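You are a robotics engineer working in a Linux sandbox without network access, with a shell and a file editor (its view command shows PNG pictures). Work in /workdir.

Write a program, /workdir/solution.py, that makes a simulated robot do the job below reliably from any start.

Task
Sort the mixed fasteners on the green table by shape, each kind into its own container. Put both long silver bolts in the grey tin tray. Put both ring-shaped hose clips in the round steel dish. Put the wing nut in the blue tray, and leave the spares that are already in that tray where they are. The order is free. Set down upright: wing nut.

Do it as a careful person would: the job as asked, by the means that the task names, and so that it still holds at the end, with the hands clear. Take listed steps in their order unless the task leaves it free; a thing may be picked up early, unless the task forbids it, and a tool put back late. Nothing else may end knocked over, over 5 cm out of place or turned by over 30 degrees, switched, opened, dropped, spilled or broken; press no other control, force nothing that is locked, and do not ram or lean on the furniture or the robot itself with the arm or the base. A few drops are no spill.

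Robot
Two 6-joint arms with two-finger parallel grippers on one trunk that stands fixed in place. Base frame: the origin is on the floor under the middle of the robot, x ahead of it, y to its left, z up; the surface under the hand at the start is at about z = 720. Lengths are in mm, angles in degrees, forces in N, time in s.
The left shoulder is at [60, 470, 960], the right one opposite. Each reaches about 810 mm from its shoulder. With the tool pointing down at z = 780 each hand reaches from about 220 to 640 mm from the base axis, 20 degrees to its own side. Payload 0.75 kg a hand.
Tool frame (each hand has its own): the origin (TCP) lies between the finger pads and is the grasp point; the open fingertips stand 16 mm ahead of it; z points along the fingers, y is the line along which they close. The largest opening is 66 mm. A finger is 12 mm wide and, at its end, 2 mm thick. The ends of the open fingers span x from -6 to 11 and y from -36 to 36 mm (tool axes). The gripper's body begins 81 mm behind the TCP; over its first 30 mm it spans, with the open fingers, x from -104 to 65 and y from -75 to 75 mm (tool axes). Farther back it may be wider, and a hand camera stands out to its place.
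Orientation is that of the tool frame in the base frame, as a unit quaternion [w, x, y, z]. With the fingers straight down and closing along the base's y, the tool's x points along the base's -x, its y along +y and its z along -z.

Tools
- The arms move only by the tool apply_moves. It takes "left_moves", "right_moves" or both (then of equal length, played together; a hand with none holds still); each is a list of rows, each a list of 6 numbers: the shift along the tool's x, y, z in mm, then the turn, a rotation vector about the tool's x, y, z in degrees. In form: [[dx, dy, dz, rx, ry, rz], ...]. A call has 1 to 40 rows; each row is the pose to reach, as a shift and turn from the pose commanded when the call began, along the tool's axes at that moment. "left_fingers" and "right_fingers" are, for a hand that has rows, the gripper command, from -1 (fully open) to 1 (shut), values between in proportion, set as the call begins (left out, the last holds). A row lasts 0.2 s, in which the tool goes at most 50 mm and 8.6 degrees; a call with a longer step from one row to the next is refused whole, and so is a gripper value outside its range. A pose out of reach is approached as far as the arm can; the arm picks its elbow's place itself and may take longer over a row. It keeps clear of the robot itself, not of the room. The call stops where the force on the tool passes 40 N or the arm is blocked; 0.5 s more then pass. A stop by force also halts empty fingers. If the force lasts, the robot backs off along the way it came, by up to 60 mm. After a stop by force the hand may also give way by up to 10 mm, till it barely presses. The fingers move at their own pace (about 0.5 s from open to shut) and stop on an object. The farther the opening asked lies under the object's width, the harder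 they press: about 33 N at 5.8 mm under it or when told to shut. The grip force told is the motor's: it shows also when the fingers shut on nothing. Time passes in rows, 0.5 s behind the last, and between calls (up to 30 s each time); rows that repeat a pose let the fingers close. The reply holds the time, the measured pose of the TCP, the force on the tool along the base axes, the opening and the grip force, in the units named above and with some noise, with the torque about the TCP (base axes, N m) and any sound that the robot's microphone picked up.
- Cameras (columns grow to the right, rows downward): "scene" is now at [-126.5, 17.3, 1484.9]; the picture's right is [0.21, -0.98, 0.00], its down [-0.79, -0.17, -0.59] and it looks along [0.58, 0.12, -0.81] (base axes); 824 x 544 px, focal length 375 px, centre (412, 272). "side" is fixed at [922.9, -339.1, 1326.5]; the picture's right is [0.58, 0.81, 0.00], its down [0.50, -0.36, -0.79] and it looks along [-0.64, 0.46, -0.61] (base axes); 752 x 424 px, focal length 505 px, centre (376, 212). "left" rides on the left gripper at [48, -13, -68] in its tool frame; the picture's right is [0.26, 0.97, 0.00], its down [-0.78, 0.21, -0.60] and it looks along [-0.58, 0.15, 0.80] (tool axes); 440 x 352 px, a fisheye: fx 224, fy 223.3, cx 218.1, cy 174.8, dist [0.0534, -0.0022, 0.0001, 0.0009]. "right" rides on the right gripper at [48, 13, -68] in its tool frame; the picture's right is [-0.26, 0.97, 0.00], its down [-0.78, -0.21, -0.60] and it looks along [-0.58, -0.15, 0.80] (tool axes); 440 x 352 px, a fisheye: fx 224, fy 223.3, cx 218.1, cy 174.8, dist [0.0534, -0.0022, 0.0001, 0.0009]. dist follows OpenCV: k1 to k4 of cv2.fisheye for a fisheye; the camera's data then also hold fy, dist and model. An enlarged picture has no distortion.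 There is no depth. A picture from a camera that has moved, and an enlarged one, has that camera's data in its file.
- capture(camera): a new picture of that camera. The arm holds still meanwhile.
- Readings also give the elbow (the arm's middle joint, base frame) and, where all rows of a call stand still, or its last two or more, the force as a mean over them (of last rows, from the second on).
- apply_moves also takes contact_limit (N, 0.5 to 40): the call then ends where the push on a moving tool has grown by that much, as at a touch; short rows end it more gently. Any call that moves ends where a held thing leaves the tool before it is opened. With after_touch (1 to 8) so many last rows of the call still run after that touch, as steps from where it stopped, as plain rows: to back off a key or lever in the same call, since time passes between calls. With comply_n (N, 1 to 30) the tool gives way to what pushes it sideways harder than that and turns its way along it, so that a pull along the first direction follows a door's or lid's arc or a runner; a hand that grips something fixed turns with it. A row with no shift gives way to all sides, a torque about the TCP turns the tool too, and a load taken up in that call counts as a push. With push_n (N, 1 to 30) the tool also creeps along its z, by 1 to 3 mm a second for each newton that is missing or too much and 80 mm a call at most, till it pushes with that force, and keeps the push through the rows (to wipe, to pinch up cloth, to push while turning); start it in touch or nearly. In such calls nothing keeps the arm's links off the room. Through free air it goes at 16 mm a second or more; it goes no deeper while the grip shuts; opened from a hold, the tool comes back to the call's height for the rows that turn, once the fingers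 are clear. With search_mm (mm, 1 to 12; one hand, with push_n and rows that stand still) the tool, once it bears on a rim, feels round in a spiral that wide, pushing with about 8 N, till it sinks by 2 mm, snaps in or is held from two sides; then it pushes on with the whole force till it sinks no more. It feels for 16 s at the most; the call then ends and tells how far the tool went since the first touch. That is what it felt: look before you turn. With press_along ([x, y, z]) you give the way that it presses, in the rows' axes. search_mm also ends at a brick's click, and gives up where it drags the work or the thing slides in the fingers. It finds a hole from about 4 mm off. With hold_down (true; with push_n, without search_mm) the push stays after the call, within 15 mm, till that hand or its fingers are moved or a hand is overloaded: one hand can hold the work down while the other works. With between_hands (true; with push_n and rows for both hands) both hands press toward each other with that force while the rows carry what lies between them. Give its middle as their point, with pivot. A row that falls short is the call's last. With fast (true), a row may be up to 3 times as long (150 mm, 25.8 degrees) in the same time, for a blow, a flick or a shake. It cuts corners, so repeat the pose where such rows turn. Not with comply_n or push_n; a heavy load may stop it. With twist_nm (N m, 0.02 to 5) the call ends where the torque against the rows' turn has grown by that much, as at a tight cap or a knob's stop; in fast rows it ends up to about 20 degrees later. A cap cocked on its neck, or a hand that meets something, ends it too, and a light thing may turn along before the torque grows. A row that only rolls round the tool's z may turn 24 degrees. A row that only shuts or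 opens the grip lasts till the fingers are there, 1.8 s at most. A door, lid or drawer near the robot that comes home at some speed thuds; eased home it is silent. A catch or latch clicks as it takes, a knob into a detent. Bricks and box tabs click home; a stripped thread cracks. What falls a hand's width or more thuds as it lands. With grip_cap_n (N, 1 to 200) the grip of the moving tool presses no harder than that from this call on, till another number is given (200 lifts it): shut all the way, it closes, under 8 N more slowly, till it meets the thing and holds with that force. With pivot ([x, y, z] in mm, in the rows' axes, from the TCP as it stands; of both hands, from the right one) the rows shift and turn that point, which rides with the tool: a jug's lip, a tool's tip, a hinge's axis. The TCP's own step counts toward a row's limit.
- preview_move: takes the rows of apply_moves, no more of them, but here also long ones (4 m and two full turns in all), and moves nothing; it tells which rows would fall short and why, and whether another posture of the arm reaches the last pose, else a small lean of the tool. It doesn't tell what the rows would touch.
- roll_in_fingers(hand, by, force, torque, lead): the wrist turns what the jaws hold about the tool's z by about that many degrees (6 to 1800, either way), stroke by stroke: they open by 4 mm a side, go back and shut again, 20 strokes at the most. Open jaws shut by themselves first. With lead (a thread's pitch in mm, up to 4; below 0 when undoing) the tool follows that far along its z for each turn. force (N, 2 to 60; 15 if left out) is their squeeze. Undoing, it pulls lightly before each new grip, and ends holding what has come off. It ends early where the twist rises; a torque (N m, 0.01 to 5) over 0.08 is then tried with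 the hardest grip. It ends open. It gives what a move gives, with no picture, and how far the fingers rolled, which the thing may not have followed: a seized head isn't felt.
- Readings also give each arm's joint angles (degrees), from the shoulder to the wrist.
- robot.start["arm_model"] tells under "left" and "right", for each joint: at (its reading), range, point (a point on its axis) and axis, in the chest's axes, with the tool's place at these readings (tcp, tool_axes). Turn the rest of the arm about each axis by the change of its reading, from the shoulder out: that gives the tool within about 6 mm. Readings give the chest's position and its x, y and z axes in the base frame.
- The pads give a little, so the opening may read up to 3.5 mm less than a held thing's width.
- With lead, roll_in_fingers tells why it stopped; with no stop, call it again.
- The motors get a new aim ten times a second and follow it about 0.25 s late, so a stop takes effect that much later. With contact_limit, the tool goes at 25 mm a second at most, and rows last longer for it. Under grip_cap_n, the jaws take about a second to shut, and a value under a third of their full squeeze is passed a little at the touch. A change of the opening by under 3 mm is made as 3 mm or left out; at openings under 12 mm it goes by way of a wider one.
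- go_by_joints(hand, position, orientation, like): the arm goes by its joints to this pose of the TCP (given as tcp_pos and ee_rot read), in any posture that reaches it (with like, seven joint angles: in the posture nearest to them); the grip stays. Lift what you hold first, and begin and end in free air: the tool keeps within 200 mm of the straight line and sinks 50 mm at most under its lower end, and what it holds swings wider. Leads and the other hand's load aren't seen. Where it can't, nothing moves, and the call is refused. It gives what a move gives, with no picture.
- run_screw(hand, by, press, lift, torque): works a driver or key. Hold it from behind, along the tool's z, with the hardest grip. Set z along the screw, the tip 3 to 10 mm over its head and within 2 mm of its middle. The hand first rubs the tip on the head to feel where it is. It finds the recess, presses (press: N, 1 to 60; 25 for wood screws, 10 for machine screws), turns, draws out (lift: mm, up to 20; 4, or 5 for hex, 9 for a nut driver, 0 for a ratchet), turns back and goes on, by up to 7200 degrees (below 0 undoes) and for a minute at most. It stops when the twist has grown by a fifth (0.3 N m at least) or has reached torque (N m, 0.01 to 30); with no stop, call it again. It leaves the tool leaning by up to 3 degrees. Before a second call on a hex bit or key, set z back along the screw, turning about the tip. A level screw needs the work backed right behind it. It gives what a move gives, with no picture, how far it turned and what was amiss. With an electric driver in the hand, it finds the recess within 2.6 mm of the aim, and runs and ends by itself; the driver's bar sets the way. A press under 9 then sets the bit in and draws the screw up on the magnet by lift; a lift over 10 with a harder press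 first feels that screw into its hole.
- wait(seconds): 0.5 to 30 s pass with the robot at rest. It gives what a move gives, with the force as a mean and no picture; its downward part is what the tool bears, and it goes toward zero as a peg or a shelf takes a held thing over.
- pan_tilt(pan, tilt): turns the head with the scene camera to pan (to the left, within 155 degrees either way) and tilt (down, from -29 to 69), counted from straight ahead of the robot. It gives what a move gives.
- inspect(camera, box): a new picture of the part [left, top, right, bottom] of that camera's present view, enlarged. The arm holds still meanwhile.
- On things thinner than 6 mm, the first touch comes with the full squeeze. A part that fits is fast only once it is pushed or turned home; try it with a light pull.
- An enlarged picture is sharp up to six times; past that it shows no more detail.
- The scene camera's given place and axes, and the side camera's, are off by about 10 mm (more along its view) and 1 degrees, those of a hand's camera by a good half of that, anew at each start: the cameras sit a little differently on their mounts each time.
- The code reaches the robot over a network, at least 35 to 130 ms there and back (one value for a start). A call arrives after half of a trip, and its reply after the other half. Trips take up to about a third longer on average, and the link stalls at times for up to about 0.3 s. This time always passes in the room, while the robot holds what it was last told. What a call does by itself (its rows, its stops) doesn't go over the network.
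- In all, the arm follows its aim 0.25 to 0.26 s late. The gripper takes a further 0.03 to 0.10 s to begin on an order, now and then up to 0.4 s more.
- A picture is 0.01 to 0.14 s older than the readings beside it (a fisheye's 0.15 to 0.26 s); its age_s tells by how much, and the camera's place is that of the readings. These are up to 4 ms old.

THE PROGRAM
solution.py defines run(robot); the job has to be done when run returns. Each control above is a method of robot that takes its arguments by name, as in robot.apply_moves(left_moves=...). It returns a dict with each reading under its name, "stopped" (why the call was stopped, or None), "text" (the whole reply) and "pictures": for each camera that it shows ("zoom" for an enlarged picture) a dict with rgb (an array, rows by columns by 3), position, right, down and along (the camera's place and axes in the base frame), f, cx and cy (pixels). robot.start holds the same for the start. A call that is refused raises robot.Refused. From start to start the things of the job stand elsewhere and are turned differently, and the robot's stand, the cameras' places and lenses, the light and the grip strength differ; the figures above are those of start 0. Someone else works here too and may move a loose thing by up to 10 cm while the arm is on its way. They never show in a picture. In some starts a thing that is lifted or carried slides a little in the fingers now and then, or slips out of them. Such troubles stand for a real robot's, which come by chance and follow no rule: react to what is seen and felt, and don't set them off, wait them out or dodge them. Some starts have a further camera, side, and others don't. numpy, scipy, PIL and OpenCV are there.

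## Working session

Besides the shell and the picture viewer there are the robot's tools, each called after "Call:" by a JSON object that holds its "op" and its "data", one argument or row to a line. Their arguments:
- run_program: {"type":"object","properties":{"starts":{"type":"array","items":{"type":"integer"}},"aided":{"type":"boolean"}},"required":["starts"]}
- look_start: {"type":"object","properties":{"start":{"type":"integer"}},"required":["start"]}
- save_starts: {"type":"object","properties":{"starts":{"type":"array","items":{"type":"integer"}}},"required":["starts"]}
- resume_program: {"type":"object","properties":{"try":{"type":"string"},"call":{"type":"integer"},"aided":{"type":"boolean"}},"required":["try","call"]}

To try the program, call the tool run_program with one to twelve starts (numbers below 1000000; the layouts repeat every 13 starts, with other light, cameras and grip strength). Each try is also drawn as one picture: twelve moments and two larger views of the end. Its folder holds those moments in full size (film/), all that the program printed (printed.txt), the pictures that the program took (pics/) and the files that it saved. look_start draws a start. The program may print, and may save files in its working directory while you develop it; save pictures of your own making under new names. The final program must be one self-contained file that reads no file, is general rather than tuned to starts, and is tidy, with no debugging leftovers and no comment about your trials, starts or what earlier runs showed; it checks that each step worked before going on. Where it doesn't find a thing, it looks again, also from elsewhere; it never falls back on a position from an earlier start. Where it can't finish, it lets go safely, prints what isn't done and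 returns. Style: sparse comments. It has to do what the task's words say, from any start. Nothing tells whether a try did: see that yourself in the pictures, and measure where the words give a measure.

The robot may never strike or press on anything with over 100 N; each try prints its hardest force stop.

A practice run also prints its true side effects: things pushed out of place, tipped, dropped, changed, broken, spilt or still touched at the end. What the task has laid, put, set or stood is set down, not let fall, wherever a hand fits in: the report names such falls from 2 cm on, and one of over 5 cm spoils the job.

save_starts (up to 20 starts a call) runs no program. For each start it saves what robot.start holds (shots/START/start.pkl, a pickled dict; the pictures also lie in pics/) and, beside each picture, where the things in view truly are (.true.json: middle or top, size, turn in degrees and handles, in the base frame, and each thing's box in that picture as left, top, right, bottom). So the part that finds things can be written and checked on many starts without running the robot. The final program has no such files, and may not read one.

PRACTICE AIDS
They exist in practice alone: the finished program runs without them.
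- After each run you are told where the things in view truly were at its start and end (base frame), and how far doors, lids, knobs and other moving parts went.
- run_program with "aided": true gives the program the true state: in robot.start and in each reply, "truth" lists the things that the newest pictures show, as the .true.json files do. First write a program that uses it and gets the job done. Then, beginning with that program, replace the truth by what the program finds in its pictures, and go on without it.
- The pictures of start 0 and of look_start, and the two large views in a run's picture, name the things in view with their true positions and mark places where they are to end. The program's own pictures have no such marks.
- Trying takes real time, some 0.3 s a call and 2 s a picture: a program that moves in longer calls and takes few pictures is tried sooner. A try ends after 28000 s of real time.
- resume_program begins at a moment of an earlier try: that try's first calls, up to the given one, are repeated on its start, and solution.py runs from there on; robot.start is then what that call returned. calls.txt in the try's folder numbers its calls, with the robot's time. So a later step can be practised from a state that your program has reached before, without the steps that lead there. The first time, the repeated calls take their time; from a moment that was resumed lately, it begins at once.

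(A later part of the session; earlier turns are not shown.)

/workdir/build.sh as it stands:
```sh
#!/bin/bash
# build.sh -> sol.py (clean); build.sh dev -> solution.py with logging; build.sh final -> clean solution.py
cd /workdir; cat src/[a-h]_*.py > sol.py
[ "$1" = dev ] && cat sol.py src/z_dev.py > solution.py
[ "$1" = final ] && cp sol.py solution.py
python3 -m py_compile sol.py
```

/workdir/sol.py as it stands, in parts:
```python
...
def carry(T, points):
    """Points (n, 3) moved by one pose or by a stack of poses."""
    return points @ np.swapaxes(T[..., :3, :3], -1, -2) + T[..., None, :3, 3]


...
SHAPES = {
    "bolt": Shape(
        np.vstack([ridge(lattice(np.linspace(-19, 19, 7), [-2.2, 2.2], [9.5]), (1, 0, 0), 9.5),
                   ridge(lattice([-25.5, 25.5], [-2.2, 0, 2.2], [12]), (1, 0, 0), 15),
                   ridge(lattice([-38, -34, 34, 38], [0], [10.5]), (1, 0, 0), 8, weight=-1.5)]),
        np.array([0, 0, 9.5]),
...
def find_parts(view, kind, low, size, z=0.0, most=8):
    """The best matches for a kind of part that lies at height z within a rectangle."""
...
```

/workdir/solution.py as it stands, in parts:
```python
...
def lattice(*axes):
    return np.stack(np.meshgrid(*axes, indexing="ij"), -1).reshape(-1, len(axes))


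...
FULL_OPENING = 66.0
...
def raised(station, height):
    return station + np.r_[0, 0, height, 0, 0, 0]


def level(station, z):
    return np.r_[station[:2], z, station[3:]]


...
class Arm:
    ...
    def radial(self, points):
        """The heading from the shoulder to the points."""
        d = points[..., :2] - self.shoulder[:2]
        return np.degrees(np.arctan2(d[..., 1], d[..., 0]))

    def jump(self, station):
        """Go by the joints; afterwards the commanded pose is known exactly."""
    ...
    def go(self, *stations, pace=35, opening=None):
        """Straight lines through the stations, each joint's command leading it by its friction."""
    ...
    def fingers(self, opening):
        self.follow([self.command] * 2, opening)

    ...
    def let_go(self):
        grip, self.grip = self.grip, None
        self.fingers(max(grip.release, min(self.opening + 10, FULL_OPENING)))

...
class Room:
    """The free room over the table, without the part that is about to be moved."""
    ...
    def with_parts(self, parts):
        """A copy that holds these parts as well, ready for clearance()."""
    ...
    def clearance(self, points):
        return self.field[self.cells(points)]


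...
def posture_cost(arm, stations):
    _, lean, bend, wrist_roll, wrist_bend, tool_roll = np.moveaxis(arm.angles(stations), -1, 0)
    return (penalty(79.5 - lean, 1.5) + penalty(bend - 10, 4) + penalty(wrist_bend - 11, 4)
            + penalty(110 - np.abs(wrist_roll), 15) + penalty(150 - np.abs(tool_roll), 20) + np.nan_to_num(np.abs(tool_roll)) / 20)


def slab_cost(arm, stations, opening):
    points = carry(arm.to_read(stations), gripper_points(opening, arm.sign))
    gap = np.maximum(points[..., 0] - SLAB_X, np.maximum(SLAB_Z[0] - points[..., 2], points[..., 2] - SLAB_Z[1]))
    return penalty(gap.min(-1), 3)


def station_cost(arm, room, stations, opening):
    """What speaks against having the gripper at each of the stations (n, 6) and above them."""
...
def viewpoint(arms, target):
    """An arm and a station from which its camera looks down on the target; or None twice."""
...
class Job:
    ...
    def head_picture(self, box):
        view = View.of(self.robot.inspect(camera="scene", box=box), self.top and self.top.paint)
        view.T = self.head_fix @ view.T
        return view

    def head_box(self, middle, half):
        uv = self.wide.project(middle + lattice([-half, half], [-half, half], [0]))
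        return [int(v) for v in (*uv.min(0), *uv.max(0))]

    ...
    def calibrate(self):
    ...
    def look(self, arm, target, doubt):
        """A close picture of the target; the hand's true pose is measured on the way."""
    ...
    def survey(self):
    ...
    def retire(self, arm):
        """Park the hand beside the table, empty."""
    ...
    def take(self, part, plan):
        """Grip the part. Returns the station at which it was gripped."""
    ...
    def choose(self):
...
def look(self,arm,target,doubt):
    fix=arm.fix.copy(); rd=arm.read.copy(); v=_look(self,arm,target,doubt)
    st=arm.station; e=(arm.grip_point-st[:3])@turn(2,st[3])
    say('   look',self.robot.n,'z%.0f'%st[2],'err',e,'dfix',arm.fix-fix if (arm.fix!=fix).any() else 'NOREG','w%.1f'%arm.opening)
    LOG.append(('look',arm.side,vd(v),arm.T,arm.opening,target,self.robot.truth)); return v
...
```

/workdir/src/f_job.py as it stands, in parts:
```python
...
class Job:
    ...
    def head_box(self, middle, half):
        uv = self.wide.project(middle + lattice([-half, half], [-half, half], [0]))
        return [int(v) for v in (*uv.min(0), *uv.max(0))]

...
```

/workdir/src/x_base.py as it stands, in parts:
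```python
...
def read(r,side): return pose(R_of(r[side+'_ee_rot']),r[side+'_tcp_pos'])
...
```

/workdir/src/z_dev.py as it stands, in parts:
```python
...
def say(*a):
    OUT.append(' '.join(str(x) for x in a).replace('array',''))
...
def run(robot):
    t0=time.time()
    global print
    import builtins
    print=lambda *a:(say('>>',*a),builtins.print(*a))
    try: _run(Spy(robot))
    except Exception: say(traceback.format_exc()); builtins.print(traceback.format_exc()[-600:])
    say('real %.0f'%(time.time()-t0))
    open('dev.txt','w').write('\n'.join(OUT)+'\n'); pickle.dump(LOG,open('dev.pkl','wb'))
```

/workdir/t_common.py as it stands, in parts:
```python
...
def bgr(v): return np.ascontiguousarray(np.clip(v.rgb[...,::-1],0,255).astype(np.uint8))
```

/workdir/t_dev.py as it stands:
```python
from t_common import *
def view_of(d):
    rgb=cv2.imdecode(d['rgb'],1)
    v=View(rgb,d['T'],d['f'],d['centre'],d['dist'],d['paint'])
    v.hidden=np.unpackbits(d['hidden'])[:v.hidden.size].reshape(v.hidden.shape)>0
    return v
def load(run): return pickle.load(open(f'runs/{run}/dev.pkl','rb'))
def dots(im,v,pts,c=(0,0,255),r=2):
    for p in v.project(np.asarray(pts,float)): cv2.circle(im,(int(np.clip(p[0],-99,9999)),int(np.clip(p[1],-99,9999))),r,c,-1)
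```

Call:
{"op": "run_program", "data": {
  "starts": [4,8,9,10,11,12],
  "aided": true
}}

```text
start 4: the program ran to its end; ended at 5 s after 5 calls; force stops 0; side effects: none; picture: runs/011_start4/film.png
truly, at the start (base frame, mm): bolt middle [230.0, -33.0, 729.0], turned 87.0 degrees; tin scrap tray middle [354.0, -166.0, 731.0], turned 76.0 degrees; bolt middle [398.0, -45.0, 729.0], turned 129.0 degrees; hose clip middle [300.0, 168.0, 726.0], turned -100.0 degrees; steel parts dish middle [359.0, 308.0, 741.0], turned -65.0 degrees; hose clip middle [391.0, 49.0, 726.0], turned -52.0 degrees; wing nut middle [451.0, 113.0, 730.0], turned -85.0 degrees; blue spares tray middle [592.0, 82.0, 731.0], turned 10.0 degrees; spark plug middle [532.0, -68.0, 728.0], turned 160.0 degrees; clear glass fuse middle [515.0, -190.0, 723.0], turned 110.0 degrees; blown glass fuse middle [545.0, -150.0, 723.0], turned 55.0 degrees; copper wire reel middle [603.0, -47.0, 744.0], turned 100.0 degrees; insulating tape middle [595.0, -165.0, 729.0], turned 90.0 degrees; blue spare coil middle [532.0, 100.0, 733.0], turned 18.0 degrees; spare fibre washer middle [544.0, 40.0, 722.0], turned 15.0 degrees; solder reel middle [600.0, -230.0, 733.0], turned 120.0 degrees
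truly, at the end (base frame, mm): bolt middle [230.0, -33.0, 729.0], turned 87.0 degrees; tin scrap tray middle [354.0, -166.0, 731.0], turned 76.0 degrees; bolt middle [398.0, -45.0, 729.0], turned 129.0 degrees; hose clip middle [300.0, 168.0, 726.0], turned -100.0 degrees; steel parts dish middle [359.0, 308.0, 741.0], turned -65.0 degrees; hose clip middle [391.0, 49.0, 726.0], turned -52.0 degrees; wing nut middle [451.0, 113.0, 730.0], turned -85.0 degrees; blue spares tray middle [592.0, 82.0, 731.0], turned 10.0 degrees; multimeter dial middle [568.0, 485.0, 751.0], turned to -0.0 degrees (shut -48.0, open 48.0); pliers middle [532.0, -318.0, 728.0], turned 102.0 degrees; pink multimeter middle [565.0, 485.0, 738.0], turned 90.0 degrees; black test probe middle [575.0, 385.0, 725.0], turned -180.0 degrees; clear glass fuse middle [515.0, -190.0, 723.0], turned 110.0 degrees; red test probe middle [575.0, 590.0, 725.0], turned 180.0 degrees
truly, parts that move: multimeter dial turns from -48 (shut) to 48 (open) degrees: -0 at the start, -0 to -0 on the way, -0 at the end
lf.head_picture(box) for box in self.boxes])
                   ~~~~~~~~~~~~~~~~~^^^^^
  File "solution.py", line 1113, in head_picture
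    view = View.of(self.robot.inspect(camera="scene", box=box), self.top and self.top.paint)
                   ~~~~~~~~~~~~~~~~~~^^^^^^^^^^^^^^^^^^^^^^^^^
  File "solution.py", line 1373, in call
    r=f(**kw); s.n+=1
           ~~~~~~~~~~~~^^
Refused: the box must be [left, top, right, bottom]

start 8: the program ran to its end; ended at 5 s after 5 calls; force stops 0; side effects: none; picture: runs/011_start8/film.png
truly, at the start (base frame, mm): bolt middle [319.0, -143.0, 729.0], turned 82.0 degrees; tin scrap tray middle [429.0, -202.0, 731.0], turned -177.0 degrees; bolt middle [420.0, -15.0, 729.0], turned 180.0 degrees; hose clip middle [338.0, 75.0, 726.0], turned -149.0 degrees; steel parts dish middle [398.0, 229.0, 741.0], turned -108.0 degrees; hose clip middle [423.0, 41.0, 726.0], turned 91.0 degrees; wing nut middle [246.0, 25.0, 730.0], turned -30.0 degrees; blue spares tray middle [597.0, 52.0, 731.0], turned 94.0 degrees; yellow spare coil middle [569.0, 48.0, 733.0], turned 88.0 degrees; blue spare coil middle [573.0, -5.0, 733.0], turned 102.0 degrees; spare fibre washer middle [629.0, 45.0, 722.0], turned 87.0 degrees; spark plug middle [532.0, -118.0, 728.0], turned 160.0 degrees; black test probe middle [575.0, 335.0, 725.0], turned -180.0 degrees; clear glass fuse middle [515.0, -240.0, 723.0], turned 110.0 degrees; spare fibre washer middle [634.0, 0.0, 722.0], turned 99.0 degrees; blown glass fuse middle [545.0, -200.0, 723.0], turned 55.0 degrees
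truly, at the end (base frame, mm): bolt middle [319.0, -143.0, 729.0], turned 82.0 degrees; tin scrap tray middle [429.0, -202.0, 731.0], turned -177.0 degrees; bolt middle [420.0, -15.0, 729.0], turned 180.0 degrees; hose clip middle [338.0, 75.0, 726.0], turned -149.0 degrees; steel parts dish middle [398.0, 229.0, 741.0], turned -108.0 degrees; hose clip middle [423.0, 41.0, 726.0], turned 91.0 degrees; wing nut middle [246.0, 25.0, 730.0], turned -30.0 degrees; blue spares tray middle [597.0, 52.0, 731.0], turned 94.0 degrees; multimeter dial middle [568.0, 435.0, 751.0], turned to -0.0 degrees (shut -48.0, open 48.0); pliers middle [532.0, -368.0, 728.0], turned 102.0 degrees; pink multimeter middle [565.0, 435.0, 738.0], turned 90.0 degrees; clear glass fuse middle [515.0, -240.0, 723.0], turned 110.0 degrees; black test probe middle [575.0, 335.0, 725.0], turned -180.0 degrees; red test probe middle [575.0, 540.0, 725.0], turned 180.0 degrees; solder reel middle [600.0, -280.0, 733.0], turned 120.0 degrees; blown glass fuse middle [545.0, -200.0, 723.0], turned 55.0 degrees
truly, parts that move: multimeter dial turns from -48 (shut) to 48 (open) degrees: -0 at the start, -0 to -0 on the way, -0 at the end
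lf.head_picture(box) for box in self.boxes])
                   ~~~~~~~~~~~~~~~~~^^^^^
  File "solution.py", line 1113, in head_picture
    view = View.of(self.robot.inspect(camera="scene", box=box), self.top and self.top.paint)
                   ~~~~~~~~~~~~~~~~~~^^^^^^^^^^^^^^^^^^^^^^^^^
  File "solution.py", line 1373, in call
    r=f(**kw); s.n+=1
           ~~~~~~~~~~~~^^
Refused: the box must be [left, top, right, bottom]

start 9: the program ran to its end; ended at 5 s after 5 calls; force stops 0; side effects: none; picture: runs/011_start9/film.png
truly, at the start (base frame, mm): bolt middle [330.0, -25.0, 729.0], turned -177.0 degrees; tin scrap tray middle [388.0, -162.0, 731.0], turned -75.0 degrees; bolt middle [506.0, -51.0, 729.0], turned 95.0 degrees; hose clip middle [373.0, 123.0, 726.0], turned 0.0 degrees; steel parts dish middle [428.0, 287.0, 741.0], turned -1.0 degrees; hose clip middle [483.0, 127.0, 726.0], turned 130.0 degrees; wing nut middle [266.0, 157.0, 730.0], turned -11.0 degrees; blue spares tray middle [650.0, 173.0, 731.0], turned -77.0 degrees; spark plug middle [582.0, -68.0, 728.0], turned 160.0 degrees; clear glass fuse middle [565.0, -190.0, 723.0], turned 110.0 degrees; spare fibre washer middle [602.0, 224.0, 722.0], turned -90.0 degrees; blown glass fuse middle [595.0, -150.0, 723.0], turned 55.0 degrees; black test probe middle [625.0, 385.0, 725.0], turned -180.0 degrees; multimeter dial middle [618.0, 485.0, 751.0], turned to -0.0 degrees (shut -48.0, open 48.0); blue spare coil middle [665.0, 233.0, 733.0], turned -70.0 degrees; copper wire reel middle [653.0, -47.0, 744.0], turned 100.0 degrees
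truly, at the end (base frame, mm): bolt middle [330.0, -25.0, 729.0], turned -177.0 degrees; tin scrap tray middle [388.0, -162.0, 731.0], turned -75.0 degrees; bolt middle [506.0, -51.0, 729.0], turned 95.0 degrees; hose clip middle [373.0, 123.0, 726.0], turned 0.0 degrees; steel parts dish middle [428.0, 287.0, 741.0], turned -1.0 degrees; hose clip middle [483.0, 127.0, 726.0], turned 130.0 degrees; wing nut middle [266.0, 157.0, 730.0], turned -11.0 degrees; blue spares tray middle [650.0, 173.0, 731.0], turned -77.0 degrees; multimeter dial middle [618.0, 485.0, 751.0], turned to -0.0 degrees (shut -48.0, open 48.0); pliers middle [582.0, -318.0, 728.0], turned 102.0 degrees; pink multimeter middle [615.0, 485.0, 738.0], turned 90.0 degrees; black test probe middle [625.0, 385.0, 725.0], turned -180.0 degrees
truly, parts that move: multimeter dial turns from -48 (shut) to 48 (open) degrees: -0 at the start, -0 to -0 on the way, -0 at the end
lf.head_picture(box) for box in self.boxes])
                   ~~~~~~~~~~~~~~~~~^^^^^
  File "solution.py", line 1113, in head_picture
    view = View.of(self.robot.inspect(camera="scene", box=box), self.top and self.top.paint)
                   ~~~~~~~~~~~~~~~~~~^^^^^^^^^^^^^^^^^^^^^^^^^
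  File "solution.py", line 1373, in call
    r=f(**kw); s.n+=1
           ~~~~~~~~~~~~^^
Refused: the box must be [left, top, right, bottom]

start 10: the program ran to its end; ended at 4 s after 5 calls; force stops 0; side effects: none; picture: runs/011_start10/film.png
truly, at the start (base frame, mm): bolt middle [229.0, -95.0, 729.0], turned 70.0 degrees; tin scrap tray middle [355.0, -216.0, 731.0], turned -125.0 degrees; bolt middle [433.0, -75.0, 729.0], turned -77.0 degrees; hose clip middle [383.0, 167.0, 726.0], turned -105.0 degrees; steel parts dish middle [378.0, 296.0, 741.0], turned 77.0 degrees; hose clip middle [290.0, 39.0, 726.0], turned -173.0 degrees; wing nut middle [259.0, 123.0, 730.0], turned -13.0 degrees; blue spares tray middle [628.0, 78.0, 731.0], turned -139.0 degrees; spare fibre washer middle [406.0, 26.0, 720.0], turned 20.0 degrees; spark plug middle [532.0, -118.0, 728.0], turned 160.0 degrees; clear glass fuse middle [515.0, -240.0, 723.0], turned 110.0 degrees; blown glass fuse middle [545.0, -200.0, 723.0], turned 55.0 degrees; copper wire reel middle [603.0, -97.0, 744.0], turned 100.0 degrees; black test probe middle [575.0, 335.0, 725.0], turned -180.0 degrees; spare fibre washer middle [614.0, 107.0, 722.0], turned -146.0 degrees; insulating tape middle [595.0, -215.0, 729.0], turned 90.0 degrees
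truly, at the end (base frame, mm): bolt middle [229.0, -95.0, 729.0], turned 70.0 degrees; tin scrap tray middle [355.0, -216.0, 731.0], turned -125.0 degrees; bolt middle [433.0, -75.0, 729.0], turned -77.0 degrees; hose clip middle [383.0, 167.0, 726.0], turned -105.0 degrees; steel parts dish middle [378.0, 296.0, 741.0], turned 77.0 degrees; hose clip middle [290.0, 39.0, 726.0], turned -173.0 degrees; wing nut middle [259.0, 123.0, 730.0], turned -13.0 degrees; blue spares tray middle [628.0, 78.0, 731.0], turned -139.0 degrees; multimeter dial middle [568.0, 435.0, 751.0], turned to -0.0 degrees (shut -48.0, open 48.0); pliers middle [532.0, -368.0, 728.0], turned 102.0 degrees; pink multimeter middle [565.0, 435.0, 738.0], turned 90.0 degrees; clear glass fuse middle [515.0, -240.0, 723.0], turned 110.0 degrees; black test probe middle [575.0, 335.0, 725.0], turned -180.0 degrees; red test probe middle [575.0, 540.0, 725.0], turned 180.0 degrees; solder reel middle [600.0, -280.0, 733.0], turned 120.0 degrees; blown glass fuse middle [545.0, -200.0, 723.0], turned 55.0 degrees
truly, parts that move: multimeter dial turns from -48 (shut) to 48 (open) degrees: -0 at the start, -0 to -0 on the way, -0 at the end
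lf.head_picture(box) for box in self.boxes])
                   ~~~~~~~~~~~~~~~~~^^^^^
  File "solution.py", line 1113, in head_picture
    view = View.of(self.robot.inspect(camera="scene", box=box), self.top and self.top.paint)
                   ~~~~~~~~~~~~~~~~~~^^^^^^^^^^^^^^^^^^^^^^^^^
  File "solution.py", line 1373, in call
    r=f(**kw); s.n+=1
           ~~~~~~~~~~~~^^
Refused: the box must be [left, top, right, bottom]

start 11: the program ran to its end; ended at 5 s after 5 calls; force stops 0; side effects: none; picture: runs/011_start11/film.png
truly, at the start (base frame, mm): bolt middle [271.0, -87.0, 729.0], turned -179.0 degrees; tin scrap tray middle [433.0, -146.0, 731.0], turned 40.0 degrees; bolt middle [454.0, 44.0, 729.0], turned 15.0 degrees; hose clip middle [293.0, 91.0, 726.0], turned 153.0 degrees; steel parts dish middle [448.0, 303.0, 741.0], turned -171.0 degrees; hose clip middle [428.0, 100.0, 726.0], turned 96.0 degrees; wing nut middle [395.0, 191.0, 730.0], turned -29.0 degrees; blue spares tray middle [662.0, 150.0, 731.0], turned 176.0 degrees; spark plug middle [582.0, -68.0, 728.0], turned 160.0 degrees; black test probe middle [625.0, 385.0, 725.0], turned -180.0 degrees; multimeter dial middle [618.0, 485.0, 751.0], turned to -0.0 degrees (shut -48.0, open 48.0); clear glass fuse middle [565.0, -190.0, 723.0], turned 110.0 degrees; blown glass fuse middle [595.0, -150.0, 723.0], turned 55.0 degrees; pink multimeter middle [615.0, 485.0, 738.0], turned 90.0 degrees; copper wire reel middle [653.0, -47.0, 744.0], turned 100.0 degrees; insulating tape middle [645.0, -165.0, 729.0], turned 90.0 degrees
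truly, at the end (base frame, mm): bolt middle [271.0, -87.0, 729.0], turned -179.0 degrees; tin scrap tray middle [433.0, -146.0, 731.0], turned 40.0 degrees; bolt middle [454.0, 44.0, 729.0], turned 15.0 degrees; hose clip middle [293.0, 91.0, 726.0], turned 153.0 degrees; steel parts dish middle [448.0, 303.0, 741.0], turned -171.0 degrees; hose clip middle [428.0, 100.0, 726.0], turned 96.0 degrees; wing nut middle [395.0, 191.0, 730.0], turned -29.0 degrees; blue spares tray middle [662.0, 150.0, 731.0], turned 176.0 degrees; multimeter dial middle [618.0, 485.0, 751.0], turned to -0.0 degrees (shut -48.0, open 48.0); pliers middle [582.0, -318.0, 728.0], turned 102.0 degrees; pink multimeter middle [615.0, 485.0, 738.0], turned 90.0 degrees; black test probe middle [625.0, 385.0, 725.0], turned -180.0 degrees
truly, parts that move: multimeter dial turns from -48 (shut) to 48 (open) degrees: -0 at the start, -0 to -0 on the way, -0 at the end
lf.head_picture(box) for box in self.boxes])
                   ~~~~~~~~~~~~~~~~~^^^^^
  File "solution.py", line 1113, in head_picture
    view = View.of(self.robot.inspect(camera="scene", box=box), self.top and self.top.paint)
                   ~~~~~~~~~~~~~~~~~~^^^^^^^^^^^^^^^^^^^^^^^^^
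  File "solution.py", line 1373, in call
    r=f(**kw); s.n+=1
           ~~~~~~~~~~~~^^
Refused: the box must be [left, top, right, bottom]

start 12: the program ran to its end; ended at 5 s after 5 calls; force stops 0; side effects: none; picture: runs/011_start12/film.png
truly, at the start (base frame, mm): bolt middle [322.0, -114.0, 729.0], turned -87.0 degrees; tin scrap tray middle [426.0, -183.0, 731.0], turned 101.0 degrees; bolt middle [400.0, -81.0, 729.0], turned -172.0 degrees; hose clip middle [293.0, 122.0, 726.0], turned -32.0 degrees; steel parts dish middle [382.0, 288.0, 741.0], turned -133.0 degrees; hose clip middle [376.0, 120.0, 726.0], turned 180.0 degrees; wing nut middle [420.0, 143.0, 730.0], turned -90.0 degrees; blue spares tray middle [651.0, 121.0, 731.0], turned 9.0 degrees; clear glass fuse middle [565.0, -190.0, 723.0], turned 110.0 degrees; spark plug middle [582.0, -68.0, 728.0], turned 160.0 degrees; blown glass fuse middle [595.0, -150.0, 723.0], turned 55.0 degrees; blue spare coil middle [591.0, 140.0, 733.0], turned 17.0 degrees; insulating tape middle [645.0, -165.0, 729.0], turned 90.0 degrees; copper wire reel middle [653.0, -47.0, 744.0], turned 100.0 degrees; solder reel middle [650.0, -230.0, 733.0], turned 120.0 degrees; yellow spare coil middle [644.0, 150.0, 733.0], turned 4.0 degrees
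truly, at the end (base frame, mm): bolt middle [322.0, -114.0, 729.0], turned -87.0 degrees; tin scrap tray middle [426.0, -183.0, 731.0], turned 101.0 degrees; bolt middle [400.0, -81.0, 729.0], turned -172.0 degrees; hose clip middle [293.0, 122.0, 726.0], turned -32.0 degrees; steel parts dish middle [382.0, 288.0, 741.0], turned -133.0 degrees; hose clip middle [376.0, 120.0, 726.0], turned 180.0 degrees; wing nut middle [420.0, 143.0, 730.0], turned -90.0 degrees; blue spares tray middle [651.0, 121.0, 731.0], turned 9.0 degrees; multimeter dial middle [618.0, 485.0, 751.0], turned to -0.0 degrees (shut -48.0, open 48.0); pliers middle [582.0, -318.0, 728.0], turned 102.0 degrees; pink multimeter middle [615.0, 485.0, 738.0], turned 90.0 degrees; black test probe middle [625.0, 385.0, 725.0], turned -180.0 degrees
truly, parts that move: multimeter dial turns from -48 (shut) to 48 (open) degrees: -0 at the start, -0 to -0 on the way, -0 at the end
([self.head_picture(box) for box in self.boxes])
                   ~~~~~~~~~~~~~~~~~^^^^^
  File "solution.py", line 1113, in head_picture
    view = View.of(self.robot.inspect(camera="scene", box=box), self.top and self.top.paint)
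                   ~~~~~~~~~~~~~~~~~~^^^^^^^^^^^^^^^^^^^^^^^^^
  File "solution.py", line 1373, in call
    r=f(**kw); s.n+=1
           ~~~~~~~~~~~~^^
Refused: 43679612 is not a number from 0 to 824
```

```bash
cd /workdir && rm -rf runs/011_* && python - <<'EOF'
p='src/f_job.py'; s=open(p).read()
s=s.replace('''[-half, half], [0]))
        return [int(v) for v in (*uv.min(0), *uv.max(0))]''','''[-half, half], [0.0]))
        uv = np.clip(uv, 0, self.wide.rgb.shape[1::-1])
        return [int(v) for v in (*uv.min(0), *uv.max(0))]''')
open(p,'w').write(s)
p='src/z_dev.py'; s=open(p).read()
s=s.replace("builtins.print(traceback.format_exc()[-600:])","builtins.print('CRASH',traceback.format_exc()[-100:])")
s=s.replace("print=lambda *a:(say('>>',*a),builtins.print(*a))","print=lambda *a:(say('>>',*a),builtins.print(' '.join(map(str,a)).replace('; looking again','')[-60:]))")
open(p,'w').write(s)
EOF
./build.sh dev
```

```text
(no output)
```

Call:
{"op": "run_program", "data": {
  "starts": [4],
  "aided": true
}}

```text
start 4: the program ran to its end; ended at 223 s after 169 calls; force stops 0; side effects: none; picture: runs/012_start4/film.png
truly, at the start (base frame, mm): bolt middle [230.0, -33.0, 729.0], turned 87.0 degrees; tin scrap tray middle [354.0, -166.0, 731.0], turned 76.0 degrees; bolt middle [398.0, -45.0, 729.0], turned 129.0 degrees; hose clip middle [300.0, 168.0, 726.0], turned -100.0 degrees; steel parts dish middle [359.0, 308.0, 741.0], turned -65.0 degrees; hose clip middle [391.0, 49.0, 726.0], turned -52.0 degrees; wing nut middle [451.0, 113.0, 730.0], turned -85.0 degrees; blue spares tray middle [592.0, 82.0, 731.0], turned 10.0 degrees; spark plug middle [532.0, -68.0, 728.0], turned 160.0 degrees; clear glass fuse middle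 [515.0, -190.0, 723.0], turned 110.0 degrees; blown glass fuse middle [545.0, -150.0, 723.0], turned 55.0 degrees; copper wire reel middle [603.0, -47.0, 744.0], turned 100.0 degrees; insulating tape middle [595.0, -165.0, 729.0], turned 90.0 degrees; blue spare coil middle [532.0, 100.0, 733.0], turned 18.0 degrees; spare fibre washer middle [544.0, 40.0, 722.0], turned 15.0 degrees; solder reel middle [600.0, -230.0, 733.0], turned 120.0 degrees
truly, at the end (base frame, mm): bolt middle [230.0, -33.0, 729.0], turned 87.0 degrees; tin scrap tray middle [354.0, -166.0, 731.0], turned 76.0 degrees; bolt middle [351.0, -190.0, 731.0], turned 19.0 degrees; hose clip middle [366.0, 286.0, 740.0], turned -97.0 degrees; steel parts dish middle [359.0, 308.0, 741.0], turned -65.0 degrees; hose clip middle [354.0, 337.0, 740.0], turned -156.0 degrees; wing nut middle [627.0, 65.0, 732.0], turned -40.0 degrees; blue spares tray middle [592.0, 82.0, 731.0], turned 10.0 degrees; multimeter dial middle [568.0, 485.0, 751.0], turned to -0.0 degrees (shut -48.0, open 48.0); pink multimeter middle [565.0, 485.0, 738.0], turned 90.0 degrees; pliers middle [532.0, -318.0, 728.0], turned 102.0 degrees; black test probe middle [575.0, 385.0, 725.0], turned -180.0 degrees; red test probe middle [575.0, 590.0, 725.0], turned 180.0 degrees; clear glass fuse middle [515.0, -190.0, 723.0], turned 110.0 degrees
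truly, parts that move: multimeter dial turns from -48 (shut) to 48 (open) degrees: -0 at the start, -0 to -0 on the way, -0 at the end
```

```bash
cd /workdir && cut -c1-110 runs/012_start4/dev.txt | tail -62
```

```text
cal [(([-2.7, -6.9,  1.3, -0.2, -1.7, -0.1]), ([-8. ,  0.1,  4.9])), (([-4.8, -2.1,  3.2,  0.7,  0.6, -4.8]), 
survey 24 t21 [('bolt', ([395., -50.]), 0.98), ('hose', ([303., 164.]), 0.9), ('hose', ([392.,  48.]), 0.86), 
   fingers 66.0 ->65.9
   look 27 z130 err [-4.5 -5.  -9.7] dfix [ 0.9 -4.1  0.1  0.9  0.2  0.4] w65.9
 spotted [('bolt', ([ 649., -203.]), 0.86), ('bolt', ([ 690., -197.]), 0.8)]
 plan hose clip left 8 [303. 164.   7. -23.   0.   0.] [372. 281.  21. -25.   0.   0.]
   look 31 z62 err [ 0.1 -2.8 -0.8] dfix [-0.5 -1.9 -0.3 -0.1  0.4 -0.5] w62.0
   look 33 z27 err [-0.2 -0.9  1. ] dfix [-0.4 -0.4 -0.1 -0.   0.1 -0.1] w62.0
   look 37 z7 err [-0.1 -0.3  1. ] dfix [-0.2 -0.1 -0.3 -0.1  0.  -0. ] w62.0
   fingers 0 ->39.0
   look 41 z62 err [ 4.5 -0.3  1.2] dfix [ 2.4  1.4 -0.4  0.7 -0.1  0.1] w39.0
   vacated 0.000
   vacated 0.006
   look 44 z39 err [-0.9  3.6 -1.4] dfix NOREG w39.0
   touch True z21.2
   fingers 52 ->51.9
   look 55 z70 err [-0.5  0.7 -0. ] dfix [ 0.5  0.4 -0.2 -0.  -0.1 -0.1] w65.9
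survey 63 t82 [('bolt', ([394., -49.]), 0.98), ('bolt', ([ 649., -203.]), 0.86), ('hose', ([392.,  48.]), 0.85
 spotted [('bolt', ([ 649., -203.]), 0.86), ('bolt', ([ 690., -197.]), 0.8)]
 plan bolt right 17 [394. -49.   7. 133.   0.   0.] [ 344. -196.    9.   20.    0.    0.]
   look 66 z62 err [ 0.4 -3.3 -2.1] dfix [ 1.1  2.7 -0.   0.  -0.4 -0.3] w26.9
   look 68 z27 err [-0.9  1.   0.4] dfix [-0.2  0.2 -0.1 -0.   0.1 -0. ] w26.9
   look 72 z7 err [-0.3 -1.8  1.4] dfix [ 0.1 -0.   0.1 -0.1 -0.  -0. ] w26.9
   fingers 0 ->8.6
   look 76 z41 err [1.3 2.8 4.8] dfix [-2.2  0.5 -0.8 -0.8 -0.2 -0.4] w8.6
   vacated 0.009
   vacated 0.013
   look 79 z26 err [-0.7  0.2  1.2] dfix [ 0.5 -0.2  0.1  0.2 -0.1 -0.1] w8.6
   touch True z8.8
   fingers 20 ->20.3
   look 90 z70 err [ 1.2 -0.  -0.6] dfix [-0.   0.4 -0.2 -0.3  0.2  0.1] w40.6
survey 98 t130 [('bolt', ([ 649., -203.]), 0.86), ('bolt', ([ 690., -197.]), 0.8), ('hose', ([392.,  48.]), 0.
 spotted [('bolt', ([ 649., -203.]), 0.86), ('bolt', ([ 690., -197.]), 0.8)]
 plan hose clip left 21 [392.  48.   7.  18.   0.   0.] [357. 328.  21. -75.   0.   0.]
   look 101 z62 err [-2.4 -1.1  2.5] dfix [-2.8 -2.2  1.4 -0.1  0.   0.7] w62.0
   look 103 z27 err [-1.2  1.6 -0.4] dfix [-0.6  0.1  0.1 -0.3 -0.1 -0.1] w62.0
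   look 107 z7 err [ 0.4 -0.9  0.2] dfix [-0.   0.  -0.1  0.   0.  -0. ] w62.0
   fingers 0 ->40.6
   look 111 z60 err [0.9 8.1 7. ] dfix [ 4.1  2.4 -1.4  0.6  0.4 -0.5] w40.6
   vacated 0.007
   vacated 0.001
   look 114 z37 err [1.8 4.2 1. ] dfix NOREG w40.6
   touch True z19.9
   fingers 52 ->52.3
   look 125 z70 err [0.  1.5 2.5] dfix [-0.5  0.6 -0.2  0.1 -0.1  0. ] w65.9
survey 133 t178 [('bolt', ([ 649., -203.]), 0.86), ('bolt', ([ 690., -197.]), 0.8), ('wing', ([449., 108.]), 0
 spotted [('bolt', ([ 649., -203.]), 0.86), ('bolt', ([ 690., -197.]), 0.8)]
 plan wing nut left 46 [449. 108.   9. -85.  39.   0.] [624.  58.  11. -40.  39.   0.]
   look 136 z62 err [-0.2 -5.6 -2.4] dfix [-6.7  0.5 -1.6  0.4  0.8  0.1] w30.8
   look 138 z29 err [0.5 0.8 0.8] dfix [-0.2 -0.4 -0.5  0.1  0.1 -0. ] w30.8
   look 142 z9 err [ 2.5 -0.7  0.8] dfix [-0.2 -0.5 -0.2 -0.1 -0.  -0. ] w30.8
   fingers 0 ->11.7
   look 146 z45 err [ 3.6 -3.4 -2.3] dfix [ 2.7 -5.   1.2 -0.6 -0.8  0.5] w11.3
   vacated 0.000
   vacated 0.003
   look 149 z28 err [-0.4 -0.8 -2. ] dfix [-0.   0.1  0.6 -0.1  0.1 -0. ] w11.3
   touch True z12.0
   fingers 21.3 ->21.4
   look 161 z70 err [-0.8  1.6  2.1] dfix [-0.9  2.7  1.5 -1.1 -0.1 -0.9] w41.3
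survey 169 t222 [('bolt', ([ 649., -203.]), 0.86), ('bolt', ([ 690., -197.]), 0.8)]
 spotted [('bolt', ([ 649., -203.]), 0.86), ('bolt', ([ 690., -197.]), 0.8)]
real 230
```

```bash
cd /workdir && cat > /tmp/t23.py <<'EOF'
import sys; sys.path.insert(0,'/workdir')
from t_dev import *
L=load('012_start4'); e=[e for e in L if e[0]=='look'][0]; v=view_of(e[2]); im=bgr(v)
for p in find_parts(v,'bolt',e[5][:2]-85,(170,170),most=3): print(p); dots(im,v,carry(p.T,SHAPES['bolt'].ridges[:,:3]))
top=view_of([e for e in L if e[0]=='top'][0][1]); t=bgr(top)
ims=[cv2.resize(im,(600,600)),cv2.resize(t[::-1,::-1],(873,600),interpolation=cv2.INTER_AREA)]
cv2.imwrite('v/a.png',np.hstack(ims))
EOF
python /tmp/t23.py
```

```text
Thing(kind='bolt', at=array([ 649.2, -203.1,    0. ]), yaw=np.float64(84.42988105600381), score=0.8563054094172704)
Thing(kind='bolt', at=array([ 689.7, -196.7,    0. ]), yaw=np.float64(93.25718970391432), score=0.8015393889667882)
Thing(kind='bolt', at=array([ 684.9, -168.4,    0. ]), yaw=np.float64(103.98240081147401), score=0.4344906935443463)
```

View /workdir/v/a.png

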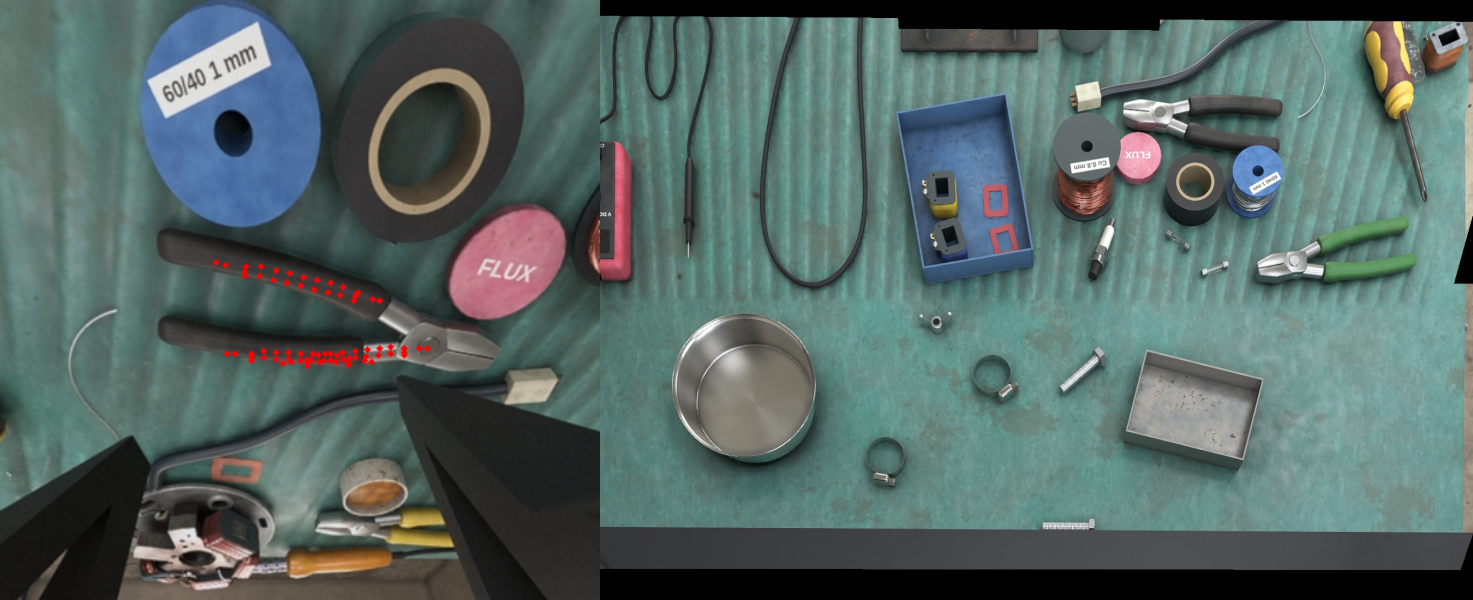

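```bash
cd /workdir && cat > src/y_exp2.py <<'EOF'

def work(self):
    self.calibrate(); self.survey()
    for target in lattice([225, 505, 620], [-60, 70, -190, 200, -320, 330], [0.0]):
        arm, station = viewpoint(self.arms, target)
        for other in self.arms:
            if other is not arm: self.retire(other)
        arm.jump(station); arm.fingers(FULL_OPENING); self.look(arm, target, 30)
    self.survey()
    self.loose=[p for p in self.loose if p.kind=='wing nut']
    part,plan=self.choose(); arm=plan.arm
    g=self.take(part,plan)
    spot=np.r_[g[:2],g[2]+14,g[3],g[4],0]; spot[0]=max(spot[0],290)
    arm.go(raised(g,25)); 
    r=arm.radial(spot); spot[3]=r; spot[4]=0
    arm.go(raised(spot,11)); spot[5]=48*arm.sign*(1 if self.robot.start['head pan, tilt'][0]*10%2<1 else -1)
    arm.go(raised(spot,11),spot); arm.let_go(); arm.go(raised(spot,60))
    self.survey()
    nut=[t for t in self.robot.truth if t['name']=='wing nut']; say('nut',nut)
    self.head_picture(self.head_box(spot[:3]*(1,1,0),60))
    nut=[t for t in self.robot.truth if t['name']=='wing nut']; say('nut',nut)
    at=np.r_[nut[0]['centre'][:2],0]
    for az,tilt in ((-70,0),(0,0),(70,0),(20,40),(0,-25)):
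        st=np.r_[at[:2],62,arm.radial(at)+az,tilt,0]
        if not np.isfinite(posture_cost(arm,st[None])+slab_cost(arm,st[None],60))[0]: continue
        arm.jump(level(st,130)); arm.go(st,opening=58); self.look(arm,at,24)
        arm.go(level(st,32)); self.look(arm,at,8); arm.go(level(st,130))
Job.work=work
EOF
./build.sh dev; cat src/y_exp2.py >> solution.py
```

```text
(no output)
```

Call:
{"op": "run_program", "data": {
  "starts": [27],
  "aided": true
}}

```text
start 27: the program ran to its end; ended at 158 s after 111 calls; force stops 0; side effects: stock wing nut is still touched; picture: runs/013_start27/film.png
truly, at the start (base frame, mm): bolt middle [359.0, -246.0, 729.0], turned -166.0 degrees; tin scrap tray middle [463.0, -186.0, 731.0], turned -86.0 degrees; bolt middle [367.0, -151.0, 729.0], turned -76.0 degrees; hose clip middle [277.0, -7.0, 726.0], turned -46.0 degrees; steel parts dish middle [346.0, 198.0, 741.0], turned 170.0 degrees; hose clip middle [354.0, 40.0, 726.0], turned -84.0 degrees; wing nut middle [406.0, -30.0, 730.0], turned -117.0 degrees; blue spares tray middle [605.0, 27.0, 731.0], turned -86.0 degrees; spare fibre washer middle [569.0, 79.0, 722.0], turned -81.0 degrees; spare fibre washer middle [574.0, 34.0, 722.0], turned -93.0 degrees; spark plug middle [582.0, -168.0, 728.0], turned 160.0 degrees; yellow spare coil middle [630.0, 36.0, 733.0], turned -91.0 degrees; clear glass fuse middle [565.0, -290.0, 723.0], turned 110.0 degrees; blue spare coil middle [629.0, -5.0, 733.0], turned -48.0 degrees; blown glass fuse middle [595.0, -250.0, 723.0], turned 55.0 degrees; copper wire reel middle [653.0, -147.0, 744.0], turned 100.0 degrees
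truly, at the end (base frame, mm): bolt middle [359.0, -246.0, 729.0], turned -166.0 degrees; tin scrap tray middle [463.0, -186.0, 731.0], turned -86.0 degrees; bolt middle [367.0, -151.0, 729.0], turned -76.0 degrees; hose clip middle [277.0, -7.0, 726.0], turned -46.0 degrees; steel parts dish middle [346.0, 198.0, 741.0], turned 170.0 degrees; hose clip middle [354.0, 40.0, 726.0], turned -84.0 degrees; wing nut middle [405.0, -26.0, 754.0], turned -58.0 degrees; blue spares tray middle [605.0, 27.0, 731.0], turned -86.0 degrees; spare fibre washer middle [574.0, 34.0, 722.0], turned -93.0 degrees; spare fibre washer middle [569.0, 79.0, 722.0], turned -81.0 degrees; blue spare coil middle [629.0, -5.0, 733.0], turned -48.0 degrees; spark plug middle [582.0, -168.0, 728.0], turned 160.0 degrees; yellow spare coil middle [630.0, 36.0, 733.0], turned -91.0 degrees; copper wire reel middle [653.0, -147.0, 744.0], turned 100.0 degrees; blown glass fuse middle [595.0, -250.0, 723.0], turned 55.0 degrees; clear glass fuse middle [565.0, -290.0, 723.0], turned 110.0 degrees
truly, parts that move: multimeter dial turns from -48 (shut) to 48 (open) degrees: -0 at the start, -0 to -0 on the way, -0 at the end; top left parts cabinet drawer slides from 0 (shut) to 125 (open) mm: 0 at the start, 0 to 0 on the way, 0 at the end; second left parts cabinet drawer slides from 0 (shut) to 125 (open) mm: 0 at the start, 0 to 0 on the way, 0 at the end
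CRASH 741, in go
    raise Trouble("the way is out of reach")
<run_path>.Trouble: the way is out of reach
```

```bash
cd /workdir && python - <<'EOF'
p='src/y_exp2.py'; s=open(p).read()
a=s.index("    spot=np.r_"); b=s.index("    self.survey()\n    nut=")
s=s[:a]+'''    room=Room(self.top,self.containers,[part]).with_parts([])
    P=lattice(np.arange(280,480,10.),np.arange(-200,260,10.),[0]); P=P[room.clearance(P)>42]
    S=np.vstack([np.c_[P[:,:2],0*P[:,0]+20,arm.radial(P)+d,0*P[:,0]+20,0*P[:,0]+sd] for sd in (42,-42) for d in (-40,0,40)])
    spot=S[station_cost(arm,room,S,22).argmin()]; say('spot',spot)
    arm.go(level(g,70)); arm.go(np.r_[spot[:2],70,spot[3:5],0]); arm.go(level(spot,70)); arm.go(spot); arm.let_go(); arm.go(raised(spot,60))
'''+s[b:]
open(p,'w').write(s)
EOF
./build.sh dev; cat src/y_exp2.py >> solution.py
```

```text
(no output)
```

Call:
{"op": "run_program", "data": {
  "starts": [28,31,35],
  "aided": true
}}

```text
start 28: the program ran to its end; ended at 152 s after 110 calls; force stops 0; side effects: stock wing nut is still touched; picture: runs/014_start28/film.png
truly, at the start (base frame, mm): bolt middle [273.0, 27.0, 729.0], turned -110.0 degrees; tin scrap tray middle [388.0, -118.0, 731.0], turned -164.0 degrees; bolt middle [490.0, 24.0, 729.0], turned -7.0 degrees; hose clip middle [353.0, 278.0, 726.0], turned 75.0 degrees; steel parts dish middle [526.0, 259.0, 744.0], turned -7.0 degrees; hose clip middle [429.0, 141.0, 726.0], turned 91.0 degrees; wing nut middle [324.0, 36.0, 730.0], turned -179.0 degrees; blue spares tray middle [595.0, 80.0, 731.0], turned 90.0 degrees; black test probe middle [625.0, 385.0, 725.0], turned -180.0 degrees; multimeter dial middle [618.0, 485.0, 751.0], turned to -0.0 degrees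 (shut -48.0, open 48.0); spark plug middle [582.0, -68.0, 728.0], turned 160.0 degrees; pink multimeter middle [615.0, 485.0, 738.0], turned 90.0 degrees; blue spare coil middle [567.0, 25.0, 733.0], turned 98.0 degrees; clear glass fuse middle [565.0, -190.0, 723.0], turned 110.0 degrees; blown glass fuse middle [595.0, -150.0, 723.0], turned 55.0 degrees; yellow spare coil middle [567.0, 78.0, 733.0], turned 84.0 degrees
truly, at the end (base frame, mm): bolt middle [273.0, 27.0, 729.0], turned -110.0 degrees; tin scrap tray middle [388.0, -118.0, 731.0], turned -164.0 degrees; bolt middle [490.0, 24.0, 729.0], turned -7.0 degrees; hose clip middle [353.0, 278.0, 726.0], turned 75.0 degrees; steel parts dish middle [526.0, 259.0, 744.0], turned -7.0 degrees; hose clip middle [429.0, 141.0, 726.0], turned 91.0 degrees; wing nut middle [323.0, 37.0, 792.0], turned 179.0 degrees; blue spares tray middle [595.0, 80.0, 731.0], turned 90.0 degrees; blue spare coil middle [567.0, 25.0, 733.0], turned 98.0 degrees; yellow spare coil middle [567.0, 78.0, 733.0], turned 84.0 degrees; spark plug middle [582.0, -68.0, 728.0], turned 160.0 degrees; spare fibre washer middle [626.0, 71.0, 722.0], turned 83.0 degrees; spare fibre washer middle [628.0, 25.0, 722.0], turned 95.0 degrees; blown glass fuse middle [595.0, -150.0, 723.0], turned 55.0 degrees; clear glass fuse middle [565.0, -190.0, 723.0], turned 110.0 degrees; copper wire reel middle [653.0, -47.0, 744.0], turned 100.0 degrees
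truly, parts that move: multimeter dial turns from -48 (shut) to 48 (open) degrees: -0 at the start, -0 to -0 on the way, -0 at the end
CRASH 741, in go
    raise Trouble("the way is out of reach")
<run_path>.Trouble: the way is out of reach

start 31: the program ran to its end; ended at 153 s after 110 calls; force stops 0; side effects: stock wing nut is still touched; picture: runs/014_start31/film.png
truly, at the start (base frame, mm): bolt middle [219.0, -11.0, 729.0], turned 92.0 degrees; tin scrap tray middle [339.0, -226.0, 731.0], turned 138.0 degrees; bolt middle [439.0, -32.0, 729.0], turned -32.0 degrees; hose clip middle [318.0, 101.0, 726.0], turned -93.0 degrees; steel parts dish middle [385.0, 259.0, 741.0], turned -6.0 degrees; hose clip middle [409.0, 132.0, 726.0], turned -104.0 degrees; wing nut middle [341.0, -38.0, 730.0], turned 34.0 degrees; blue spares tray middle [580.0, 72.0, 732.0], turned -120.0 degrees; spark plug middle [532.0, -118.0, 728.0], turned 160.0 degrees; clear glass fuse middle [515.0, -240.0, 723.0], turned 110.0 degrees; blown glass fuse middle [545.0, -200.0, 723.0], turned 55.0 degrees; copper wire reel middle [603.0, -97.0, 744.0], turned 100.0 degrees; insulating tape middle [595.0, -215.0, 729.0], turned 90.0 degrees; spare fibre washer middle [558.0, 95.0, 724.0], turned -127.0 degrees; solder reel middle [600.0, -280.0, 733.0], turned 120.0 degrees; flux pot lid middle [635.0, -155.0, 723.0], turned 90.0 degrees
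truly, at the end (base frame, mm): bolt middle [219.0, -11.0, 729.0], turned 92.0 degrees; tin scrap tray middle [339.0, -226.0, 731.0], turned 138.0 degrees; bolt middle [439.0, -32.0, 729.0], turned -32.0 degrees; hose clip middle [318.0, 101.0, 726.0], turned -93.0 degrees; steel parts dish middle [385.0, 259.0, 741.0], turned -6.0 degrees; hose clip middle [409.0, 132.0, 726.0], turned -104.0 degrees; wing nut middle [342.0, -36.0, 786.0], turned 47.0 degrees; blue spares tray middle [580.0, 72.0, 732.0], turned -120.0 degrees; spark plug middle [532.0, -118.0, 728.0], turned 160.0 degrees; spare fibre washer middle [558.0, 95.0, 724.0], turned -127.0 degrees; blown glass fuse middle [545.0, -200.0, 723.0], turned 55.0 degrees; copper wire reel middle [603.0, -97.0, 744.0], turned 100.0 degrees; clear glass fuse middle [515.0, -240.0, 723.0], turned 110.0 degrees; yellow spare coil middle [605.0, 59.0, 734.0], turned -126.0 degrees; insulating tape middle [595.0, -215.0, 729.0], turned 90.0 degrees; flux pot lid middle [635.0, -155.0, 723.0], turned 90.0 degrees
truly, parts that move: multimeter dial turns from -48 (shut) to 48 (open) degrees: -0 at the start, -0 to -0 on the way, -0 at the end; top left parts cabinet drawer slides from 0 (shut) to 125 (open) mm: 0 at the start, 0 to 0 on the way, 0 at the end
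CRASH 741, in go
    raise Trouble("the way is out of reach")
<run_path>.Trouble: the way is out of reach

start 35: the program ran to its end; ended at 147 s after 103 calls; force stops 0; side effects: none; picture: runs/014_start35/film.png
truly, at the start (base frame, mm): bolt middle [330.0, -25.0, 729.0], turned -176.0 degrees; tin scrap tray middle [388.0, -162.0, 731.0], turned -75.0 degrees; bolt middle [506.0, -51.0, 729.0], turned 95.0 degrees; hose clip middle [373.0, 123.0, 726.0], turned 0.0 degrees; steel parts dish middle [428.0, 287.0, 741.0], turned -1.0 degrees; hose clip middle [483.0, 127.0, 726.0], turned 130.0 degrees; wing nut middle [266.0, 157.0, 730.0], turned -11.0 degrees; blue spares tray middle [650.0, 173.0, 731.0], turned -77.0 degrees; spark plug middle [582.0, -67.0, 728.0], turned 160.0 degrees; clear glass fuse middle [565.0, -190.0, 723.0], turned 110.0 degrees; blown glass fuse middle [595.0, -150.0, 723.0], turned 55.0 degrees; copper wire reel middle [653.0, -47.0, 744.0], turned 100.0 degrees; insulating tape middle [645.0, -165.0, 729.0], turned 90.0 degrees; solder reel middle [650.0, -230.0, 733.0], turned 120.0 degrees; pliers middle [582.0, -317.0, 728.0], turned 102.0 degrees; flux pot lid middle [685.0, -105.0, 723.0], turned 90.0 degrees
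truly, at the end (base frame, mm): bolt middle [330.0, -25.0, 729.0], turned -176.0 degrees; tin scrap tray middle [388.0, -162.0, 731.0], turned -75.0 degrees; bolt middle [506.0, -51.0, 729.0], turned 95.0 degrees; hose clip middle [373.0, 123.0, 726.0], turned 0.0 degrees; steel parts dish middle [428.0, 287.0, 741.0], turned -1.0 degrees; hose clip middle [483.0, 127.0, 726.0], turned 130.0 degrees; wing nut middle [327.0, 169.0, 730.0], turned -14.0 degrees; blue spares tray middle [650.0, 173.0, 731.0], turned -77.0 degrees; spare fibre washer middle [602.0, 224.0, 722.0], turned -90.0 degrees; spare fibre washer middle [647.0, 159.0, 722.0], turned 27.0 degrees; spark plug middle [582.0, -67.0, 728.0], turned 160.0 degrees; yellow spare coil middle [665.0, 107.0, 742.0], turned -32.0 degrees; blue spare coil middle [665.0, 233.0, 733.0], turned -70.0 degrees; pliers middle [582.0, -317.0, 728.0], turned 102.0 degrees; copper wire reel middle [653.0, -47.0, 744.0], turned 100.0 degrees; black test probe middle [625.0, 385.0, 725.0], turned -180.0 degrees
truly, parts that move: multimeter dial turns from -48 (shut) to 48 (open) degrees: -0 at the start, -0 to -0 on the way, -0 at the end
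CRASH    raise Trouble(f"the {part.kind} has been moved")
<run_path>.Trouble: the wing nut has been moved
```

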